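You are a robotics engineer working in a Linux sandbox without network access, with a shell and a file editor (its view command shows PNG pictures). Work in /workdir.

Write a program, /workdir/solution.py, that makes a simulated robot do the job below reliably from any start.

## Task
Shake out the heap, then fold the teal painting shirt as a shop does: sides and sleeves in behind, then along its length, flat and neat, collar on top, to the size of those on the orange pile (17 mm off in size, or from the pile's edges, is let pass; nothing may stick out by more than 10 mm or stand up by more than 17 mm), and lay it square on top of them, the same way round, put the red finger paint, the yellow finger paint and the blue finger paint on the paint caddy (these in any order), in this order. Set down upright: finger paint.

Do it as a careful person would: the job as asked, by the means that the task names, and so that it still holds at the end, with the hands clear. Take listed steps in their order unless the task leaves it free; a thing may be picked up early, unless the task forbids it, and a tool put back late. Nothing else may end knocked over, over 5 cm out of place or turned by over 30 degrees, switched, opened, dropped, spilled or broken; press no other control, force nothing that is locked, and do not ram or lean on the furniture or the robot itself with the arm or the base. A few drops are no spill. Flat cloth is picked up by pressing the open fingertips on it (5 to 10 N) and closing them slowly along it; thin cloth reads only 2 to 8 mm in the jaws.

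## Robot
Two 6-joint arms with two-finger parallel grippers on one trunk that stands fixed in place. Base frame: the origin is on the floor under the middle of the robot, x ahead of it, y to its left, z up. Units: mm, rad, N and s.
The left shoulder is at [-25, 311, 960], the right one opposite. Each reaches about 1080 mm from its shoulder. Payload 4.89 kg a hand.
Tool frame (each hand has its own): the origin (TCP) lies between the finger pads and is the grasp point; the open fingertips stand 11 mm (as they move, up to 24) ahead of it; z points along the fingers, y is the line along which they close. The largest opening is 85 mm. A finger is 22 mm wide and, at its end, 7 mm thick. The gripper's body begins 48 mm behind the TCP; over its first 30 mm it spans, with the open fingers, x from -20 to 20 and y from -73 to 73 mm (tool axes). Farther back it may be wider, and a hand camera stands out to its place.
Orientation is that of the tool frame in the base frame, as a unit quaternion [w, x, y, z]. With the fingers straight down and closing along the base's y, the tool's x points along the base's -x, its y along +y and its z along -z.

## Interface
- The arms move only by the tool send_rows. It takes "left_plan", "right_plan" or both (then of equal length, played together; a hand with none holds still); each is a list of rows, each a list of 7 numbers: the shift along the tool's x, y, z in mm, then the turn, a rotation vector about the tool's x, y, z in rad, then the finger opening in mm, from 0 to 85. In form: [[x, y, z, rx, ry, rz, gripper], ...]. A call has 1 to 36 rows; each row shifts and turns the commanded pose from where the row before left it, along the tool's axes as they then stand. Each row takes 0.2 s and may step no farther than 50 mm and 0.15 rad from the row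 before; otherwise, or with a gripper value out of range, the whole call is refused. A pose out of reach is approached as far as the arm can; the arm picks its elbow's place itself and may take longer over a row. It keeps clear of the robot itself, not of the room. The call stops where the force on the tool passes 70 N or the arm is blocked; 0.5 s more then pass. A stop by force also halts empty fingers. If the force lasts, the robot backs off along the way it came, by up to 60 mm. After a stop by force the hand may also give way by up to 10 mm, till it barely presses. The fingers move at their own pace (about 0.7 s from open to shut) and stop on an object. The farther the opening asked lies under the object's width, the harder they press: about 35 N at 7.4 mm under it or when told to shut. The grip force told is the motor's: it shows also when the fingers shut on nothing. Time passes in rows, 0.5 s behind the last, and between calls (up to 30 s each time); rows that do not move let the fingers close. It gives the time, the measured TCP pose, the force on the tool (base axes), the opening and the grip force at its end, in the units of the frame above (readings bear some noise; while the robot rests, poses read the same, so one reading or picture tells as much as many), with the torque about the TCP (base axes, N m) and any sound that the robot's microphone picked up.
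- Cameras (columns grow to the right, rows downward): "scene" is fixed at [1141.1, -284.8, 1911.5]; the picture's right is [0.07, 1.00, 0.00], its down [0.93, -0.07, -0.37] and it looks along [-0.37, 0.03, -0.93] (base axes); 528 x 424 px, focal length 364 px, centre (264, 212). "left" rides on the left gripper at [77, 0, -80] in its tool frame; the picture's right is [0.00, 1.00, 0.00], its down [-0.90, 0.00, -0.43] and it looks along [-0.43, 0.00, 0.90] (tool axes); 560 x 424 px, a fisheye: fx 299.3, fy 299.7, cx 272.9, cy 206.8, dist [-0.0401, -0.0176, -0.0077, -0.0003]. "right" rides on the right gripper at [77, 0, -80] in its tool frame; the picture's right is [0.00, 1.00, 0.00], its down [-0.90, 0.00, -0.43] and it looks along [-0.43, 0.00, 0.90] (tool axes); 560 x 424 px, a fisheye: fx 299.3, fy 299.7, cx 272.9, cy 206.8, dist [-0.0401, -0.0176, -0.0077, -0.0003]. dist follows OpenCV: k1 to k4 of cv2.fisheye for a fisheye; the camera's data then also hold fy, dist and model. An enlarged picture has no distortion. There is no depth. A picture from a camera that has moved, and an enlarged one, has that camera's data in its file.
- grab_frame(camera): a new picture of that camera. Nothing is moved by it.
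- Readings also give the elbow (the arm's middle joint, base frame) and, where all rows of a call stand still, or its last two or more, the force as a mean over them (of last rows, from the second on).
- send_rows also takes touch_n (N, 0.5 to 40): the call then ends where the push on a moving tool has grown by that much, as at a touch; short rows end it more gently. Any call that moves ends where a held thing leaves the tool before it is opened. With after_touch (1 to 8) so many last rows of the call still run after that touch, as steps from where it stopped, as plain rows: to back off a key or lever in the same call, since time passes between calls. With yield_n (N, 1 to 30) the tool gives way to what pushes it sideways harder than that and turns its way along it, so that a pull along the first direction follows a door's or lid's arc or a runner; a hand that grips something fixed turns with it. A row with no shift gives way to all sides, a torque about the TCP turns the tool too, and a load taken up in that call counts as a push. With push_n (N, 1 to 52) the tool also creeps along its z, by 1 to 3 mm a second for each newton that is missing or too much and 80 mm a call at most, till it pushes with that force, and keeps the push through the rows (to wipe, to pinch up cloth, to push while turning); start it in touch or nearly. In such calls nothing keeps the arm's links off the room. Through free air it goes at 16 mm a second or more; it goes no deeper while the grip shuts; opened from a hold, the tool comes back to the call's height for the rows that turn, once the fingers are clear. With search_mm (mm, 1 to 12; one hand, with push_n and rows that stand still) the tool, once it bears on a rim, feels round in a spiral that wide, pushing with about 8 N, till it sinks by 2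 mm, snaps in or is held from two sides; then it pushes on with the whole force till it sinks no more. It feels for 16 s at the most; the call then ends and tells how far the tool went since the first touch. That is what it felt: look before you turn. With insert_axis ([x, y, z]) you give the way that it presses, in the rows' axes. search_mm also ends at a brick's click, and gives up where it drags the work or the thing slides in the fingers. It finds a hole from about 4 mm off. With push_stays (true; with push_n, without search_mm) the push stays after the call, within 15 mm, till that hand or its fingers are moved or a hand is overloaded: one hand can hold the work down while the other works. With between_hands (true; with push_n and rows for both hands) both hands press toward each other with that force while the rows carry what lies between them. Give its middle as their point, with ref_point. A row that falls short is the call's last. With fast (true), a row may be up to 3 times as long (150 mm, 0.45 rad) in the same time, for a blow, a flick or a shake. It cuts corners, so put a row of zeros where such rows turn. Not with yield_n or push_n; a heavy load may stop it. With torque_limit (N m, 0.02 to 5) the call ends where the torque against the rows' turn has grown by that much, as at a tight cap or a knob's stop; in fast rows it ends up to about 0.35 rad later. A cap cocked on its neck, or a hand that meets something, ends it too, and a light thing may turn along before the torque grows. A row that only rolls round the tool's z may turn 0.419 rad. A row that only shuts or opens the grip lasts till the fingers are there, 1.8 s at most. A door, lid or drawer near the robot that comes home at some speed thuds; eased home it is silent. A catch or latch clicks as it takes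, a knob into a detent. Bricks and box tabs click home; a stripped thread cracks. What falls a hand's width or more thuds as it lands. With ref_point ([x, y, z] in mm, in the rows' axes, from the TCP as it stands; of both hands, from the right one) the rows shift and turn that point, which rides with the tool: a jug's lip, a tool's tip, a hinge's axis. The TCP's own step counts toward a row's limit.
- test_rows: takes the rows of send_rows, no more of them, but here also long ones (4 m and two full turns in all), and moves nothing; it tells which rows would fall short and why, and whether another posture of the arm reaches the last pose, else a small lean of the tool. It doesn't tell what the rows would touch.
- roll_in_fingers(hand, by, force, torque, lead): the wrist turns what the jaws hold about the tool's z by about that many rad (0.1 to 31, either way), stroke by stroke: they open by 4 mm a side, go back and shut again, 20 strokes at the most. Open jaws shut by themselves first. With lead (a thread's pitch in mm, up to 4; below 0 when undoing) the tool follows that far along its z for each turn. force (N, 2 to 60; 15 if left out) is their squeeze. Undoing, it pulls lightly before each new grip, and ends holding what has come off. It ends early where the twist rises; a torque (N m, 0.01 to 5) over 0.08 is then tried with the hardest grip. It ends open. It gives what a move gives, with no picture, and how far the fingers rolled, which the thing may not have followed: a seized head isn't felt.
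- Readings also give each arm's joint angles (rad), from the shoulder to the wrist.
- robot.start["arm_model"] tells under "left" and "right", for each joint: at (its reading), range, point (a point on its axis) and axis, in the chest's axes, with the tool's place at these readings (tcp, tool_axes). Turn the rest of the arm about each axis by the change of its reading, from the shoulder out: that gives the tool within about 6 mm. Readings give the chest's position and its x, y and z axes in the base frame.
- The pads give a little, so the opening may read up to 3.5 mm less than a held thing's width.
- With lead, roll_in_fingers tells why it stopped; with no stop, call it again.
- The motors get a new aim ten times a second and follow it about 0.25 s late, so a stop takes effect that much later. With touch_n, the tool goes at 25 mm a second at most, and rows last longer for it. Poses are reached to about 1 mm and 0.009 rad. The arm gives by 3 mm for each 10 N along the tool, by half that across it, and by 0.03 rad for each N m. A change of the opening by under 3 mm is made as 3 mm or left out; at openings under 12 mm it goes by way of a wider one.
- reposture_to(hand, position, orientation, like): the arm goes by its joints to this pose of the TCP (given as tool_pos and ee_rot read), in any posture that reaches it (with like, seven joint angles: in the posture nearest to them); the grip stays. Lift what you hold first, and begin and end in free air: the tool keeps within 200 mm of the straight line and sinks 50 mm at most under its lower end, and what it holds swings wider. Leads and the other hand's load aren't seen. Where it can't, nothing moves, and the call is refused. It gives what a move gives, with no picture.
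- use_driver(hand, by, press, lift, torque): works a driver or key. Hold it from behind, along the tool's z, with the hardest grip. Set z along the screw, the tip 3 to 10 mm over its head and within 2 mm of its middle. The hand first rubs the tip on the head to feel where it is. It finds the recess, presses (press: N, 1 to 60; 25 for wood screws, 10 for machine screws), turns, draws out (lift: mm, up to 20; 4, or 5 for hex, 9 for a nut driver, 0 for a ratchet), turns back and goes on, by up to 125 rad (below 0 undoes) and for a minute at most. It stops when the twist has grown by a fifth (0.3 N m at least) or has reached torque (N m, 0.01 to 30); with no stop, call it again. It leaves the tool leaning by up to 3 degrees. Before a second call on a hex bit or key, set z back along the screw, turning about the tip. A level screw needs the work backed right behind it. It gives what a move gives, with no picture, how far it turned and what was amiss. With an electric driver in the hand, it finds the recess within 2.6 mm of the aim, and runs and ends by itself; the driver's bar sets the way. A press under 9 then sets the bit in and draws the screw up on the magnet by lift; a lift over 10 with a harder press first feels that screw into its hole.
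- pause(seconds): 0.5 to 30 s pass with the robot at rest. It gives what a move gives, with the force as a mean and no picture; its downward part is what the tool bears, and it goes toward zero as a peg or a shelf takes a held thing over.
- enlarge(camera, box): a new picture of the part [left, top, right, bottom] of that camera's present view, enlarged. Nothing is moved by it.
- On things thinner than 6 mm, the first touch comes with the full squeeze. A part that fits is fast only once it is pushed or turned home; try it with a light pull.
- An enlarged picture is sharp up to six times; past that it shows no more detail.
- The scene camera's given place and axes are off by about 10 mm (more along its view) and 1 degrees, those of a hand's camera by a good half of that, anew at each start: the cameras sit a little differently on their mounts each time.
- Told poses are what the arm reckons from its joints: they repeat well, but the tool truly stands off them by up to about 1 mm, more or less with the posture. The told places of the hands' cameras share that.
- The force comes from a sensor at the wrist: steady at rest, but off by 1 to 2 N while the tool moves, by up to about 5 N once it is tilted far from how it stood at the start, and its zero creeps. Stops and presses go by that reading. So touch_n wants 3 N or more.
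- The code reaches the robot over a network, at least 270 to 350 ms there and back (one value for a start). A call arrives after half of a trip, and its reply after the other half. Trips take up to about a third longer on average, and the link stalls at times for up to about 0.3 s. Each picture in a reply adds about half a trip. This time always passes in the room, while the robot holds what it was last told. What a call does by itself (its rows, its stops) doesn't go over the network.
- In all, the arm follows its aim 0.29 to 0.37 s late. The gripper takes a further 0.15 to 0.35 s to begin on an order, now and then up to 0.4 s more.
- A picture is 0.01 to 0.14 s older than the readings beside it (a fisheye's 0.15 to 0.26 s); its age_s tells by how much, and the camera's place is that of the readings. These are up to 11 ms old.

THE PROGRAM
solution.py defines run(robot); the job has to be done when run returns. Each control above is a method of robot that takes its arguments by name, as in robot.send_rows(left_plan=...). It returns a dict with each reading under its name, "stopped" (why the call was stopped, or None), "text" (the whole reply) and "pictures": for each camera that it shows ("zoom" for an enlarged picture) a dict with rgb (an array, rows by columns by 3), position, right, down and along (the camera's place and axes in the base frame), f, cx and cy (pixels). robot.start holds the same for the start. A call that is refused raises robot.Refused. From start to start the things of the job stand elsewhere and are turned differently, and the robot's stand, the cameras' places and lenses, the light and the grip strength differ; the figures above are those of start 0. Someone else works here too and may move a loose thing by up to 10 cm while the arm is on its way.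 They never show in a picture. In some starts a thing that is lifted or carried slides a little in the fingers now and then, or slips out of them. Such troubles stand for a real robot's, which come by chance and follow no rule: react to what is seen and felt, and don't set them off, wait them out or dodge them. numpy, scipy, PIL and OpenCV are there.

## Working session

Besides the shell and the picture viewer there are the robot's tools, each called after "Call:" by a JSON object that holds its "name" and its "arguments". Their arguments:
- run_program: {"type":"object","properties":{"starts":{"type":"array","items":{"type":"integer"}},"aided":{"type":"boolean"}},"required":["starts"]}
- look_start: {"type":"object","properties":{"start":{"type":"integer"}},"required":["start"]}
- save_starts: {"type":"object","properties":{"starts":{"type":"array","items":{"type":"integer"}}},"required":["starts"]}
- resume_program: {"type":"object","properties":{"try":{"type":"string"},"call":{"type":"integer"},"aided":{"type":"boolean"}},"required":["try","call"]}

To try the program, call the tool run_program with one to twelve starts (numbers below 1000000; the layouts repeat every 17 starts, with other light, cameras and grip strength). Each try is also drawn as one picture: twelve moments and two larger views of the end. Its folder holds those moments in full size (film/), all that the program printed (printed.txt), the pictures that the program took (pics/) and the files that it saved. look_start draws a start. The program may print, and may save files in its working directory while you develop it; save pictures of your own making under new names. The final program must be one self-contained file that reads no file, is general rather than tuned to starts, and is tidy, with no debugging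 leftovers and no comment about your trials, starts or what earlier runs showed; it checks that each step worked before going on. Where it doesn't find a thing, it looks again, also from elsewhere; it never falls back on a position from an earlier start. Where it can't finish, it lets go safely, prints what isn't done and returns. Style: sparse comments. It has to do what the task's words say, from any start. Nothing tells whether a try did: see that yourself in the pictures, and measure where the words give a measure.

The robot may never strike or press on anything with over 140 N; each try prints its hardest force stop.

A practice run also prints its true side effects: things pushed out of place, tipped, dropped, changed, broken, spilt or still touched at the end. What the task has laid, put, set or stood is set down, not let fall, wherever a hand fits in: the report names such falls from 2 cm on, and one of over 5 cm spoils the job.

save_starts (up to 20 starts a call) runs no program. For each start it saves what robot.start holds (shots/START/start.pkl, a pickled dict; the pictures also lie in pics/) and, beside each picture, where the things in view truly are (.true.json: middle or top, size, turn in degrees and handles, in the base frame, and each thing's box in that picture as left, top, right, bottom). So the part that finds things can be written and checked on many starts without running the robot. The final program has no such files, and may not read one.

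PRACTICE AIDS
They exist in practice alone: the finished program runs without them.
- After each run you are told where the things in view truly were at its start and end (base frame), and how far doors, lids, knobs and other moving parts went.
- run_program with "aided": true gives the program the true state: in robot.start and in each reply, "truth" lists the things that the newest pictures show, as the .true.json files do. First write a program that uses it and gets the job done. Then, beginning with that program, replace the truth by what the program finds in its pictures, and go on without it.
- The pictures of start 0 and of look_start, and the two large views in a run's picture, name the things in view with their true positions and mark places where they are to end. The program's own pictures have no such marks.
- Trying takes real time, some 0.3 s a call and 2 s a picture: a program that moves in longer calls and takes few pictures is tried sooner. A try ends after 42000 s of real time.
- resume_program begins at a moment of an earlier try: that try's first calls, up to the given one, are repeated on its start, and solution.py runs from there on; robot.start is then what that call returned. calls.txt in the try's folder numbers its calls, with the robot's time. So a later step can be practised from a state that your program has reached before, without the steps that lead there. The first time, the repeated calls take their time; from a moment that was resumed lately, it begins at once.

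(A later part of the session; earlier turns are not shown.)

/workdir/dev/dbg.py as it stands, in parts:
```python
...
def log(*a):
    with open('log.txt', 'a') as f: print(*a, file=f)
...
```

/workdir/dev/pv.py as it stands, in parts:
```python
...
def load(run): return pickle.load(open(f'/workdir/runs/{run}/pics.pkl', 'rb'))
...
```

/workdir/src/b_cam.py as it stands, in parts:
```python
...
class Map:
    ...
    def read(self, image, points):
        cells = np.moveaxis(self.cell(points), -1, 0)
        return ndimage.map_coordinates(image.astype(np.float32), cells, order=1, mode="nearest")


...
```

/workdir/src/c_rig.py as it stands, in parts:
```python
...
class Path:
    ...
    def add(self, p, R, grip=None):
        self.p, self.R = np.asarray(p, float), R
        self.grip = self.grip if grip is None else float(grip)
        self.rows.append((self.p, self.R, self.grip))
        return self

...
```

```bash
cd /workdir && cat src/a_geom.py src/d_table.py src/g_paints.py
```

```text
import cv2
import numpy as np
from scipy import ndimage
from scipy.optimize import least_squares, minimize
from scipy.signal import find_peaks
from scipy.spatial import cKDTree
from scipy.spatial.transform import Rotation
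from scipy.stats import theilslopes

rad = np.radians
UP = np.array([0.0, 0.0, 1.0])
DOWN = np.diag([-1.0, 1.0, -1.0])
HANDS = ("left", "right")
SIDE = {"left": 1, "right": -1}


class Trouble(Exception):
    """A step did not work and cannot be made good."""


# ---------------------------------------------------------------- geometry

def unit(v):
    v = np.asarray(v, float)
    return v / (np.linalg.norm(v) + 1e-12)


def turn(vector):
    return Rotation.from_rotvec(vector).as_matrix()


def turn_of(R):
    return Rotation.from_matrix(R).as_rotvec()


def rz(angle):
    return turn([0, 0, angle])


def heading(angle):
    return np.array([np.cos(angle), np.sin(angle), 0.0])


def azimuth(v):
    return np.arctan2(v[1], v[0])


def wrap(angle):
    return (angle + np.pi) % (2 * np.pi) - np.pi


def at(p, z):
    return np.array([p[0], p[1], z], float)


def ease(u):
    return u * u * (3 - 2 * u)


def blend(R0, R1, u):
    return R0 @ turn(u * turn_of(R0.T @ R1))


def aim(az, tilt=0.0, roll=0.0):
    """Fingers leaning from straight down toward az; with no roll they close across az."""
    return rz(az) @ turn([0, -tilt, 0]) @ DOWN @ rz(roll)


def frame(along, closing):
    z = unit(along)
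    y = unit(closing - z * np.dot(closing, z))
    return np.column_stack([np.cross(y, z), y, z])


def outward(hand, p):
    """Azimuth of the arm's plane when its wrist is over p."""
    w = np.asarray(p[:2], float) - [60, 420 * SIDE[hand]]
    return azimuth(w) + SIDE[hand] * np.arcsin(min(1.0, 134 / np.linalg.norm(w)))


def joints(hand, p, R):
    """Joint angles for a tool pose, and the reach in mm that is then left."""
    M = np.diag([1.0, SIDE[hand], 1.0])
    z, x = M @ R[:, 2], M @ R[:, 0]
    w = M @ np.asarray(p, float) - 242 * z - [60, 420, 960]
    q1 = -azimuth(w) - np.arcsin(min(1.0, 134 / np.hypot(w[0], w[1])))
    d, n = heading(-q1), heading(-q1 - np.pi / 2)
    q5 = np.arccos(np.clip(z @ n, -0.9999, 0.9999))
    u = z - np.cos(q5) * n
    phi = np.arctan2(-u @ d, -u[2])
    axis = np.cos(phi) * d - np.sin(phi) * UP
    w = w - 100 * axis
    length = np.hypot(w @ d, w[2])
    q3 = np.arccos(np.clip((length ** 2 - 425 ** 2 - 392 ** 2) / (2 * 425 * 392), -1, 1))
    q2 = np.arctan2(w @ d, w[2]) - np.arctan2(392 * np.sin(q3), 425 + 392 * np.cos(q3))
    q4 = (q2 + q3 - phi + 1.3) % (2 * np.pi) - 1.3
    q6 = np.arctan2(x @ np.cross(z, axis), -x @ axis)
    return np.array([q1, q2, 0.0, q3, q4, q5, q6]), 817 - length


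def spare(hand, p, R):
    """How comfortably a pose is reached, in mm; below zero it is not."""
    q, left = joints(hand, p, R)
    return min(left, 300 * (3.02 - abs(q[6])), 300 * (np.sin(q[5]) - 0.25), 300 * (2.6 - q[3]), 300 * (4.7 - q[4]))


def bones(hand, p, R):
    """Points along the upper arm, and along the rest of the arm."""
    q, mirror = joints(hand, p, R)[0], np.array([1.0, SIDE[hand], 1.0])
    d, n, shoulder = heading(-q[0]), heading(-q[0] - np.pi / 2), np.array([60.0, 420, 960])
    elbow = shoulder + 425 * (np.sin(q[1]) * d + np.cos(q[1]) * UP)
    wrist = elbow + 392 * (np.sin(q[1] + q[3]) * d + np.cos(q[1] + q[3]) * UP)
    chain = [mirror * v for v in (elbow + 11 * n, wrist + 11 * n, wrist + 134 * n)] + [p - 242 * R[:, 2], p - 65 * R[:, 2]]
    return (mirror * np.linspace(shoulder + 138 * n, elbow + 138 * n, 12),
            np.concatenate([np.linspace(a, b, 10) for a, b in zip(chain, chain[1:])]))


def elbow_room(left, right):
    """How far the arms stay from stopping each other, in mm."""
    return min(np.linalg.norm(a[:, None] - b[None], axis=-1).min() - (135 if i and j else 175)
               for i, a in enumerate(bones("left", *left)) for j, b in enumerate(bones("right", *right)))


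def fingertips(opening):
    """How far the fingertips stand ahead of the TCP."""
    return np.sqrt(57 ** 2 - (opening / 2 - 6.3) ** 2) - 33


def touching(P, R, z, opening=20):
    """The TCP that puts the lowest edge of the fingers on P, at height z."""
    return at(P, z) - R @ [-10.7 * np.clip(8 * R[2, 0], -1, 1), 0, fingertips(opening)]


def viewing(target, R, distance, ray=(-0.14, 0.0, 0.99)):
    """The TCP from which the hand's camera has the target along a ray."""
    return target - distance * (R @ ray) - R @ [77, 0, -80]


class Table:
    """What is known of the table: its near edge and the orange pile."""

    def __init__(self, rig):
        self.rig, self.overview = rig, rig.picture("scene")
        self.edge = self.pile = self.facing = self.rim = self.right = None

    def look(self, centre, half, z=TABLE + 4, step=1.0):
        grid = Map(centre, half, z, step)
        corners = grid.points[::grid.shape[0] - 1, ::grid.shape[1] - 1].reshape(-1, 3)
        return self.rig.close_up(self.overview, corners), grid

    def survey(self):
        """Views the table with all cameras, makes them agree, and finds the edge and the pile."""
        rig = self.rig
        orange = find_orange(self.overview)
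        if orange is None:
            rig.go(*(path.to([330, 400 * SIDE[path.hand], 1100], DOWN) for path in rig.paths()))
            orange = find_orange(rig.picture("scene"))
        if orange is None:
            raise Trouble("the orange pile was not found")
        pile, right = orange.mean(0), orange[:, 1].min()
        edge = find_edge(self.overview, [right - 380, right - 40])
        targets = {"left": at(pile, TABLE) + [-110, 130, 0], "right": np.array([edge + 200, right - 230, TABLE])}
        pictures = [self.look(targets["right"], 330)[0], self.look(targets["left"] + [60, 30, 0], 260)[0]]
        for off, tilt, roll, distance in ((0, 25, 80, 330), (0, 10, 0, 430), (35, 20, -60, 330)):
            paths = []
            for hand, target in targets.items():
                R = aim(outward(hand, target) - SIDE[hand] * rad(off), rad(tilt), -SIDE[hand] * rad(roll))
                paths.append(rig.path(hand).to(viewing(target, R, distance + 40 * (hand == "left")), R, 85).wait(2))
            rig.go(*paths)
            pictures += [rig.picture(hand) for hand in HANDS]
        calibrate(pictures, rig.mounts, Map([880, right - 60], [340, 620], TABLE, 2.0))
        self.edge, self.right, self.pile = find_edge(pictures[0], [right - 380, right - 40]), right, pile
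        self.clear_view()
        if not (self.find_pile() or self.find_pile()):
            raise Trouble("the orange pile was not found")

    def find_pile(self):
        """Looks where the pile was; tells whether its print was seen."""
        picture, grid = self.look(self.pile, 240, PILE_TOP)
        parts = blobs(opened(is_orange(picture.sample(grid.points)), 4), 8000)
        found = parts and find_print(picture, grid, parts[0])
        if found:
            self.pile, self.facing = found
            self.rim = picture.on_plane(picture.pixels(outline(hull(parts[0]), grid)), PILE_TOP - 12)
            self.right = self.rim[:, 1].min()
        return bool(found)

    def floor(self, points):
        """The height of what lies under the points."""
        gap = (np.abs((points - self.pile) @ rz(self.facing))[:, :2] - FOLDED / 2).max(1)
        z = TABLE + (PILE_TOP + 8 - TABLE) * np.clip((52 - gap) / 30, 0, 1)
        return np.where(points[:, 0] > self.edge - 10, z, 0.0)

    def clear_view(self, paths=None):
        left, right = paths or self.rig.paths()
        left.to([self.edge - 100, self.right + 130, 960], aim(rad(-60)))
        right.to([self.edge - 70, self.right - 480, 960], aim(rad(100)))
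        self.rig.go(left, right)


# ---------------------------------------------------------------- the paints

CARRY = TABLE + 140


def hand_points(opening):
    """Points on the fingers and the body of a hand, in its tool frame."""
    fingers = [[x, side * (opening / 2 + y), z] for side in (1, -1) for x in (-11, 0, 11)
               for y, z in ((0, 22), (8, 22), (9, 0), (14, -15), (28, -35))]
    return np.concatenate([fingers, BODY, [[x, y, -48] for x in (-22, 22) for y in (-30, 0, 30)]])


class Paints:
    """Stands the pots in the caddy with the right hand."""

    def __init__(self, rig, table):
        self.rig, self.table, self.pots, self.caddy = rig, table, {}, None

    def survey(self):
        """Finds the caddy and the pots from above, and what is missing with the hand's camera."""
        rig, table = self.rig, self.table
        table.clear_view()
        centre = np.array([table.edge + 250, table.right - 640, TABLE])
        picture, grid = table.look(centre, [310, 330], TABLE + 45, 3.0)
        self.pots, self.caddy = {}, None
        for shift in (100, -100, None):
            self.caddy = self.caddy or find_caddy([picture], centre + [80, 0, 0], 260)
            for colour in PAINT_HUES if self.caddy else ():
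                self.pots[colour] = self.pots.get(colour) or find_pot(picture, colour, grid, self.caddy)
            if shift is None or self.caddy and all(self.pots.values()):
                break
            R = aim(outward("right", centre), rad(20), rad(90))
            rig.go(rig.path("right").to(viewing(centre + [0, shift, 0], R, 380, (-0.43, 0, 0.9)), R, 85).wait(2))
            picture = rig.picture("right")
        if not self.caddy:
            raise Trouble("the paint caddy was not found")
        self.pots = {colour: pot for colour, pot in self.pots.items() if pot}

    def missing(self):
        home = [colour for colour, (centre, axis) in self.pots.items() if axis[2] > 0.9 and inside(self.caddy, centre, 20)]
        return [colour for colour in PAINT_HUES if colour not in home]

    def clearance(self, points, held):
        """How near the points come to the table, the caddy and the other pots when they are lowered from above."""
        gaps = [points[:, 2] - np.where(points[:, 0] > self.table.edge - 8, TABLE + 3, 0)]
        aside = (np.abs((points - self.caddy[0]) @ rz(self.caddy[1]))[:, :2] - CADDY / 2).max(1)
        gaps.append(np.maximum(np.abs(aside + 2) - 2, points[:, 2] - CADDY_RIM + 4))
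        for centre, axis in (pot for colour, pot in self.pots.items() if colour != held):
            aside = np.linalg.norm((points - centre)[:, :2], axis=1) - POT_RADIUS - 12 * (axis[2] < 0.5)
            gaps.append(np.maximum(aside, points[:, 2] - centre[2] - POT_HEIGHT / 2))
        return np.min(gaps)

    def holds(self, colour, centre, axis, grasp, opening):
        """Costs and poses for a grasp (tilt, roll, way short of the axis) whose fingertips end at the pot's middle."""
        tilt, roll, short = grasp
        standing, points = axis[2] > 0.7, hand_points(opening)
        Q = np.eye(3) if standing else upright_to(axis)
        lid = centre + POT_HEIGHT / 2 * (axis - Q @ UP) + Q @ UP * (1 + 22 * np.cos(tilt) + 11 * np.sin(tilt))
        found = []
        for az in azimuth(axis) + rad(np.arange(0, 360, 10)):
            p, R = lid - short * Q @ heading(az), Q @ aim(az, tilt, roll)
            reach = min(spare("right", p, R), spare("right", at(p, CARRY), R))
            room = self.clearance(p + points @ R.T, colour) if reach > 4 and R[2, 2] < -0.4 and abs(self.wrist(p, R)) < 2.8 else 0
            if room > 1.5:
                # Jaws that close along a pot's lean set it straight.
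                askew = 60 * abs(axis @ heading(az)) if standing else 60 * abs(R[2, 1])
                found.append((askew - 2 * min(room, 10) - 0.2 * min(reach, 30), p, R))
        return found

    def places(self, colour, grasp, avoid=()):
        """Holds that stand the pot in a free corner of the caddy, the far ones cheaper."""
        others = [centre for name, (centre, _) in self.pots.items() if name != colour] + list(avoid)
        found = []
        for corner in ([29, 27, 0], [29, -27, 0], [-29, 27, 0], [-29, -27, 0]):
            slot = at(self.caddy[0] + rz(self.caddy[1]) @ corner, CADDY_FLOOR + POT_HEIGHT / 2)
            gap = min([54] + [np.linalg.norm((slot - centre)[:2]) for centre in others])
            far = (slot - self.caddy[0]) @ heading(outward("right", slot))
            if gap > 45:
                found += [(cost - 0.3 * far - 2 * gap, p, R) for cost, p, R in self.holds(colour, slot, UP, grasp, 52)]
        return found

    @staticmethod
    def wrist(p, R):
        return joints("right", p, R)[0][6]

    def plan(self, colour):
        """The grasp and the pose to pick with that also serve best for setting the pot down, or None."""
        plans, short = [], 0.0 if self.pots[colour][1][2] > 0.7 else 10.0
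        for grasp in [(rad(tilt), roll, short) for tilt in (0, 10, 20, 30, 40, 50, 60) for roll in (0, np.pi)]:
            places = sorted(self.places(colour, grasp), key=lambda item: item[0])[:12]
            for cost, p, R in self.holds(colour, *self.pots[colour], grasp, 66) if places else ():
                rest = min(more + 3 * abs(self.wrist(p, R) - self.wrist(q, S)) for more, q, S in places)
                plans.append((cost + rest + 8 * grasp[0] + 2 * abs(self.wrist(p, R) - self.wrist(*self.rig.told["right"])), grasp, p, R))
        return min(plans, key=lambda item: item[0])[1:] if plans else None

    def pick(self, colour):
        """Looks again from over the pot, grips its lid and lifts it; gives the grasp, or None where that failed."""
        rig = self.rig
        for _ in range(3):
            if not (plan := self.plan(colour)):
                return None
            grasp, p, R = plan
            if np.linalg.norm(rig.told["right"][0] - at(p, CARRY)) < 15 and rig.told["right"][1][:, 1] @ R[:, 1] > 0.9:
                break
            rig.go(rig.path("right").to(at(p, CARRY), R, 66).wait(2))
            centre, axis = self.pots[colour]
            pot = find_pot(rig.picture("right"), colour, Map(centre, 130, centre[2] + 20, 3.0), self.caddy, 0.6 * axis[2])
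            if pot is None:
                return None
            if axis[2] > 0.7 < pot[1][2] and np.linalg.norm(pot[0] - centre) < 15:
                pot = pot[0] + POT_HEIGHT / 2 * (pot[1] - axis), axis
            self.pots[colour] = pot
        rig.go(rig.path("right").to(at(p, CARRY), R, 66).to(p + 45 * UP))
        if rig.play(rig.path("right").to(p, step=15), touch_n=8):
            rig.play(rig.path("right").to(grip=37))
        if not self.holding():
            rig.play(rig.path("right").to(grip=66))
        rig.play(rig.path("right").to(at(rig.told["right"][0], CARRY), step=25))
        return grasp if self.holding() else None

    def holding(self):
        return 38 < self.rig.opening("right") < 47

    def set_down(self, colour, grasp):
        """Looks again from over the caddy and lowers the pot until it stands."""
        rig, avoid = self.rig, []
        for _ in range(6):
            here = rig.told["right"]
            places = self.places(colour, grasp, avoid) or self.places(colour, grasp)
            if not places:
                raise Trouble(f"there is no place for the {colour} paint")
            _, p, R = min(places, key=lambda item: item[0] + 3 * abs(self.wrist(*item[1:]) - self.wrist(*here)))
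            if np.linalg.norm(here[0] - at(p, CARRY)) > 15:
                rig.play(rig.path("right").to(at(p, CARRY), R, step=30).wait(2))
                if not self.holding():
                    return
                self.follow_caddy()
                continue
            for inward in (0.0, 0.3):
                spot = p + inward * at(self.caddy[0] - p, 0)
                rig.play(rig.path("right").to(spot + 68 * UP, R))
                rig.play(rig.path("right").to(spot - 8 * UP, step=10), touch_n=4)
                if not self.holding() or rig.told["right"][0][2] < p[2] + 15:
                    rig.play(rig.path("right").to(grip=52))
                    rig.go(rig.path("right").by(40 * UP, step=15).to(at(spot, CARRY)))
                    return
                rig.play(rig.path("right").to(at(spot, CARRY)))
            avoid.append(p)
        raise Trouble(f"the {colour} paint could not be set down")

    def follow_caddy(self):
        old, az = self.caddy
        found = find_caddy([self.table.look(old, 200, CADDY_RIM)[0], self.rig.picture("right")], old, 115)
        if found:
            spin = rz(wrap(4 * (found[1] - az)) / 4)
            for colour, (centre, axis) in self.pots.items():
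                if inside(self.caddy, centre):
                    self.pots[colour] = found[0] + spin @ (centre - old), axis
            self.caddy = found

    def put_away(self):
        tries = dict.fromkeys(PAINT_HUES, 0)
        self.survey()
        while waiting := [colour for colour in self.missing() if colour in self.pots and tries[colour] < 4]:
            colour = min(waiting, key=lambda name: (tries[name], self.pots[name][1][2] > 0.7, self.pots[name][0][0]))
            tries[colour] += 1
            if grasp := self.pick(colour):
                self.set_down(colour, grasp)
            self.survey()
        if self.missing():
            raise Trouble("not on the caddy: " + ", ".join(self.missing()))
```

```bash
cd /workdir && cat dev/dbg.py dev/an.py dev/nk.py
```

```text
import time, pickle
def log(*a):
    with open('log.txt', 'a') as f: print(*a, file=f)
def I(v): return [int(round(x)) for x in v]
def shirt_of(reply):
    for t in reply.get('truth', []):
        if 'teal' in t['name']: return t
PICS = []; TAG = ['']
_call = Rig.call
def _logged(s, name, **k):
    t = time.time(); o = _call(s, name, **k); l = s.reading; s.n = getattr(s, 'n', 0) + 1
    T = shirt_of(o); extra = ''
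    if T:
        if T['own_corners'] != getattr(s, 'truth', {}).get('own_corners'): extra = ' T' + ''.join(str(I(c)) for c in T['own_corners'] + [T['neck']]).replace(' ', '') + f" {T['lies_open']} {T['top_z']:.0f}"
        s.truth = T
    for cam, d in (o.get('pictures') or {}).items():
        PICS.append(dict(tag=TAG[0], n=s.n, cam='scene' if cam == 'zoom' else cam, zoom=cam == 'zoom', data=d, truth=o.get('truth'), mounts=s.mounts, told=dict(s.told), edge=getattr(s, 'edge', None)))
    if name not in ('grab_frame', 'enlarge') or extra:
        log(f"{s.n} {name[:4]} r{time.time()-t:.0f} t={o.get('time')} {(o.get('stopped') or '')[:70]}" + ''.join(
        f"|{h[0]}{I(l[h+'_tool_pos'])}F{I(l[h+'_force'])}o{l[h+'_opening']}".replace(' ', '') for h in HANDS if h + '_plan' in k or k.get('hand') == h) + extra)
    return o
Rig.call = _logged
_play = Rig.play
def _checked(rig, *paths, **k):
    n = max(len(p.rows) for p in paths); P = {h: [rig.told[h]] * n for h in HANDS}
    for p in paths:
        P[p.hand] = [r[:2] for r in p.wait(n - len(p.rows)).rows]
        m, i = min((spare(p.hand, r[0], r[1]), i) for i, r in enumerate(p.rows)); q, left = joints(p.hand, *p.rows[i][:2])
        if m < 1: log('   SPARE', TAG[0], p.hand, i, '/', len(p.rows), round(m), I(p.rows[i][0]), q.round(2), round(left))
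        if getattr(rig, 'edge_x', None):
            def room(r):
                b = bones(p.hand, r[0], r[1])[1][:31]; return np.hypot(np.maximum(0, rig.edge_x - b[:, 0]), np.maximum(0, b[:, 2] - TABLE)).min()
            m, i = min((room(r), i) for i, r in enumerate(p.rows))
            if m < 100: log('   SPARE table', TAG[0], p.hand, round(m), i, '/', len(p.rows))
    g, i = min((elbow_room(a, b), i) for i, (a, b) in enumerate(zip(P['left'], P['right'])))
    if g < 0: log('   SPARE gap', TAG[0], round(g), i, '/', n, I(P['left'][i][0]), I(P['right'][i][0]))
    if TAG[0] in ('fold_onto_pile', 'fold_sides') and n > 20:
        for p in paths:
            steps = np.linalg.norm(np.diff([p.start] + [r[0] for r in p.rows], axis=0), axis=1)
            if rig.grip[p.hand] == 0 and p.grip > 0 and steps[:14].max() > 49: log('   SPARE split', TAG[0], p.hand, steps[:14].round())
    ok = _play(rig, *paths, **k)
    if not ok and not rig.reading['stopped']:
        log('   SHORT', TAG[0], [I(p.p) for p in paths])
        for p in paths:
            a, A = rig.told[p.hand]; log('     q', rig.reading[p.hand + '_joint angles'], 'want', joints(p.hand, p.p, p.R)[0].round(2), 'left', turn_of(A.T @ p.R).round(2))
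            try: log('     ', rig.robot.test_rows(**{p.hand + '_plan': [[float(v) for v in (*(A.T @ (p.p - a)), *turn_of(A.T @ p.R), p.grip)]]})['text'][:400].replace('\n', ' '))
            except Exception as e: log('     ', str(e)[:100])
    return ok
Rig.play = _checked
def traced(cls, *names):
    for name in names:
        def f(self, *a, _f=getattr(cls, name), _n=name, **k):
            old = TAG[0]; TAG[0] = _n; log('==', _n)
            try: r = _f(self, *a, **k)
            finally: TAG[0] = old
            if r is not None: log('  ->', _n, *([np.round(x, 1).tolist() if isinstance(x, (np.ndarray, float)) else x for x in r] if isinstance(r, (tuple, list)) else [r]))
            return r
        setattr(cls, name, f)
_cv = Table.clear_view
def _clear(t, paths=None): t.rig.edge_x = t.edge; return _cv(t, paths)
Table.clear_view = _clear
_hover = Hands.hover
def _hov(self, spots, z, opening):
    log('  spots', *[(h, I(P), 'az', round(np.degrees(azimuth(R[:, 1])) - 90), 'tilt', round(np.degrees(np.arccos(-R[2, 2] * .99999)))) for h, (P, R) in spots.items()]); return _hover(self, spots, z, opening)
Hands.hover = _hov
def dump(): pickle.dump(PICS, open('pics.pkl', 'wb'))
HEAPS = {0: [737, 237], 1: [866, 495], 2: [747, 443], 3: [861, 192], 4: [735, 435], 5: [789, 138], 6: [748, 143], 7: [791, 491], 8: [802, 238], 9: [815, 247], 10: [850, 389], 11: [817, 239], 12: [799, 245], 13: [854, 490], 14: [787, 341], 15: [824, 398], 16: [788, 496]}
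def layout_of(robot):
    T = shirt_of(robot.start)
    return min(HEAPS, key=lambda k: np.hypot(*np.subtract(HEAPS[k], T['centre'][:2]))) if T else globals().get('LAYOUT', 0)
def side_view(s):
    rig = s.rig; h = 'right'; best = None
    for az in (90, 80, 70, 60, 50):
        R = aim(s.table.facing + rad(az), rad(78), rad(90)); p = viewing(s.table.pile + 35 * UP, R, 250, (-0.3, 0, 0.954))
        if spare(h, p, R) > 5 and spare(h, p + 120 * UP, R) > 5 and s.hands.headroom(p, R) > 0: break
    else: return
    s.go(rig.path(h).to(p + 120 * UP, R, 85).to(p).wait(2)); rig.picture(h)
def stereo(s, tag, c, h='left', d=230):
    old = TAG[0]; TAG[0] = tag; rig = s.rig; az = outward(h, c)
    for off, tilt in ((0, 25), (0, 5), (35, 28), (-35, 28)):
        R = aim(az + rad(off), rad(tilt)); p = viewing(c, R, d, (-0.2, 0, 0.98))
        if spare(h, p, R) > 3: s.go(rig.path(h).to(p, R, 85).wait(2)); rig.picture(h)
    TAG[0] = old
"""an.py run[,run] [starts|-] [scale]: strip, packet and height map of each try, with numbers."""
exec(open('/workdir/dev/hm.py').read().split('ims = []')[0].split('"""', 2)[2]); import re
sel = sys.argv[2].split(',') if len(sys.argv) > 2 and sys.argv[2] != '-' else None; ims = []
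def pts(T): return np.array(T['own_corners'] + [T['neck']])
for r in [r for n in sys.argv[1].split(',') for r in runs(int(n))]:
    s = r.split('start')[1]
    if sel and s not in sel: continue
    try: E = load(r)
    except Exception: print(s, 'no pics'); continue
    L = open(f'/workdir/runs/{r}/log.txt').read(); tiles = []; line = s + ' ' + ' '.join(re.findall(r'VAR (.*)', L))
    fs = [e for e in E if e['tag'] == 'fold_onto_pile' and e['zoom']]
    if fs:
        e = fs[0]; T = teal(e); C = pts(T); g = Map(C[4] + [0, -200, 0], [220, 300], 746); m = shirt_mask(pic(e), g)
        try:
            X = [crossing(m, g, at(C[4] + [0, -d, 0], 746), heading(0)) for d in (50, 200, 350)]
            line += f" | w {[round(x[1][0] - x[0][0]) for x in X]} h0h1t2t3n {(C[:, 0] - X[0][0][0]).round().astype(int).tolist()} top {T['top_z']:.0f}"
        except Trouble: pass
        g = Map([0, 0], [245, 115], 0, 1.6); tiles.append(pic(e).sample(g.points @ rz(np.pi / 2).T + at(C[4] + [0, -195, 0], 746))[::-1, ::-1])
    es = [e for e in E if e['tag'] == 'end' and e['zoom']]
    if es:
        e = es[-1]; T = teal(e); P = [t for x in E for t in (x['truth'] or []) if 'folded' in t['name'] and t['centre'][2] > 765][-1]
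        c = at(P['centre'], 796); Rz = rz(rad(P['yaw'] + 90)); g = Map([0, 0], [153, 135], 0, 1.0); rgb = pic(e).sample(g.points @ Rz.T + c)
        t0 = blobs(opened(is_teal(rgb), 2))[0]; m = ndimage.binary_fill_holes(blobs(opened(t0 | is_pale(rgb) & (hsv(rgb)[2] > .6) & hull(t0), 2))[0]); O = outline(m, g)
        W = []
        for x in (-85, -10, 65):
            try: a, b = crossing(m, g, np.array([x, 0, 0.]), heading(np.pi / 2)); W.append(f'{b[1]:.0f}/{a[1]:.0f}')
            except Trouble: W.append('-')
        C = (pts(T) - c) @ Rz
        line += f" | x {O[:,0].min():.0f}..{O[:,0].max():.0f} {np.ptp(O[:,0]):.0f}x{np.ptp(O[:,1]):.0f} {' '.join(W)} tips {C[2,1]-C[3,1]:.0f} n {C[4,1]:.0f} top {T['top_z']:.0f}"
        im = Image.fromarray(rgb[::-1, ::-1].copy()); ImageDraw.Draw(im).rectangle([*px(g, np.array([114.5, 94.5])), *px(g, np.array([-114.5, -94.5]))], outline='yellow'); tiles.append(np.array(im))
        ps = [pic(e) for e in E if e['tag'] == 'packet3d' and e['cam'] != 'scene']
        if len(ps) > 1:
            Z, q = heights(ps, g.points @ Rz.T + at(c, 0), np.arange(770, 845, 1.0)); ok = (q > 0.3) & cv2.erode(m.astype(np.uint8), disc(8)).astype(bool)
            line += f" med {np.median(Z[ok]):.0f}"; col = cv2.applyColorMap(np.clip((Z - 780) * 255 / 50, 0, 255).astype(np.uint8), cv2.COLORMAP_TURBO)[..., ::-1] * ((q > 0.2) & m)[..., None]
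            tiles.append(cv2.resize(col[::-1, ::-1].astype(np.uint8), None, fx=0.5, fy=0.5)); tiles[-1] = np.pad(tiles[-1], ((0, 306 - tiles[-1].shape[0]), (0, 0), (0, 0)))
    print(line.replace(', ', ','), *re.findall(r'TROUBLE.*', L))
    if tiles: ims.append(label(np.concatenate(tiles, 1), s))
mont(ims, min(3, len(ims)), '/workdir/pics/st.png', float(sys.argv[3]) if len(sys.argv) > 3 else 1.0)
import sys, re, glob, numpy as np
for n in sys.argv[1].split(','):
  for d in sorted(glob.glob(f'/workdir/runs/{int(n):03d}_*'), key=lambda s: int(s.split('start')[1].split('_')[0])):
    L0 = open(d + '/log.txt').read()
    if '== fold_onto' not in L0: continue
    edge = float(re.search(r'edge ([\d.]+)', L0)[1]); L = L0.split('== fold_sides')[1].split('== fold_onto')[0]; rows = []
    for l in L.split('\n'):
        h = {a: np.array(eval(p)) for a, p, f, o in re.findall(r'\|([lr])(\[.*?\])F(\[.*?\])o([\d.]+)', l)}
        T = re.search(r' T((\[[-\d,]*\]){5})', l)
        if T: rows.append((h, np.array(eval(T.group(1).replace('][', '],[')))))
    m = re.search(r"'left', (\[.*?\]), 'az', (\S+), 'tilt', (\d+)", L); P = np.array(eval(m[1]))
    i = [k for k, r in enumerate(rows) if r[1][4][2] > 950]
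    print(d.split('start')[1], m[2], m[3], 'neck-P', (rows[0][1][4] - P)[:2], 'shut', (rows[i[0] - 1][1][4] - P)[:2], 'hang', 1110 - rows[i[-1]][1][[4, 3, 2], 2], 'laid x', (rows[i[-1] + 1][1][:, 0] - edge).astype(int), 'free', (rows[-1][1][:, 0] - edge).astype(int))
```

```bash
cd /workdir && ls runs | tail -30 && ls runs/031_start207* && python3 - <<'E'
import pickle,glob
for r in sorted(glob.glob('runs/031_*')):
    L=open(r+'/log.txt').read()
    print(r, 'TROUBLE' in L)
E=pickle.load(open('runs/030_start188/pics.pkl','rb'))
seen=set()
for e in E:
    for t in e['truth'] or []:
        if 'teal' in t['name'] and e['tag'] not in seen:
            seen.add(e['tag']); print(e['tag'], {k:v for k,v in t.items() if k not in ('own_corners','box')})
E
```

```text
029_start179
029_start181
029_start182
029_start183
029_start184
029_start186
030_start187
030_start188
030_start189
030_start190
030_start191
030_start192
030_start193
030_start194
030_start196
030_start198
030_start203
030_start220
031_start204
031_start205
031_start207
031_start209
031_start210
031_start211
031_start212
031_start213
031_start215
031_start216
031_start217
031_start237
calls.txt
film
film.png
log.txt
pics
pics.pkl
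printed.txt
solution.py
runs/031_start204 True
runs/031_start205 False
runs/031_start207 True
runs/031_start209 True
runs/031_start210 True
runs/031_start211 False
runs/031_start212 True
runs/031_start213 True
runs/031_start215 True
runs/031_start216 True
runs/031_start217 False
runs/031_start237 False
 {'name': 'teal painting shirt', 'centre': [866.0, 495.0, 772.0], 'corners': [[793.0, 591.0, 744.0], [762.0, 496.0, 751.0], [917.0, 380.0, 752.0], [976.0, 475.0, 746.0]], 'top_z': 848.0, 'lies_open': 0.2, 'neck': [956.0, 467.0, 742.0]}
survey {'name': 'teal painting shirt', 'centre': [866.0, 495.0, 772.0], 'corners': [[793.0, 591.0, 744.0], [762.0, 496.0, 751.0], [917.0, 380.0, 752.0], [976.0, 475.0, 746.0]], 'top_z': 848.0, 'lies_open': 0.2, 'neck': [956.0, 467.0, 742.0]}
hang_by_cuff {'name': 'teal painting shirt', 'centre': [866.0, 495.0, 772.0], 'corners': [[793.0, 591.0, 744.0], [762.0, 496.0, 751.0], [917.0, 380.0, 752.0], [976.0, 475.0, 746.0]], 'top_z': 848.0, 'lies_open': 0.2, 'neck': [956.0, 467.0, 742.0]}
find_free_cuff {'name': 'teal painting shirt', 'centre': [599.0, 34.0, 1069.0], 'corners': [[583.0, 113.0, 937.0], [525.0, -16.0, 1143.0], [573.0, -40.0, 1052.0], [670.0, 42.0, 868.0]], 'top_z': 1330.0, 'lies_open': 0.1, 'neck': [545.0, -11.0, 1093.0]}
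shake_and_spread {'name': 'teal painting shirt', 'centre': [570.0, -75.0, 1020.0], 'corners': [[587.0, 141.0, 1112.0], [550.0, 130.0, 1079.0], [569.0, -316.0, 1134.0], [577.0, -315.0, 1137.0]], 'top_z': 1159.0, 'lies_open': 0.19, 'neck': [518.0, -77.0, 1040.0]}
turn_over {'name': 'teal painting shirt', 'centre': [922.0, -74.0, 751.0], 'corners': [[985.0, 134.0, 789.0], [733.0, 75.0, 750.0], [747.0, -242.0, 742.0], [1004.0, -310.0, 750.0]], 'top_z': 814.0, 'lies_open': 0.66, 'neck': [907.0, -76.0, 746.0]}
fold_sides {'name': 'teal painting shirt', 'centre': [839.0, -86.0, 747.0], 'corners': [[982.0, 61.0, 756.0], [781.0, 133.0, 751.0], [748.0, -279.0, 745.0], [970.0, -249.0, 747.0]], 'top_z': 772.0, 'lies_open': 0.68, 'neck': [689.0, -85.0, 742.0]}
fold_onto_pile {'name': 'teal painting shirt', 'centre': [737.0, -187.0, 749.0], 'corners': [[817.0, 2.0, 746.0], [655.0, 3.0, 756.0], [660.0, -422.0, 748.0], [820.0, -415.0, 748.0]], 'top_z': 769.0, 'lies_open': 0.51, 'neck': [730.0, 5.0, 742.0]}
end {'name': 'teal painting shirt', 'centre': [921.0, 198.0, 796.0], 'corners': [[1012.0, 295.0, 785.0], [821.0, 283.0, 796.0], [819.0, 115.0, 793.0], [1015.0, 93.0, 796.0]], 'top_z': 819.0, 'lies_open': 0.29, 'neck': [1022.0, 198.0, 784.0]}
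packet3d {'name': 'teal painting shirt', 'centre': [921.0, 198.0, 796.0], 'corners': [[1012.0, 295.0, 785.0], [821.0, 283.0, 796.0], [819.0, 115.0, 793.0], [1015.0, 93.0, 796.0]], 'top_z': 819.0, 'lies_open': 0.29, 'neck': [1022.0, 198.0, 784.0]}
```

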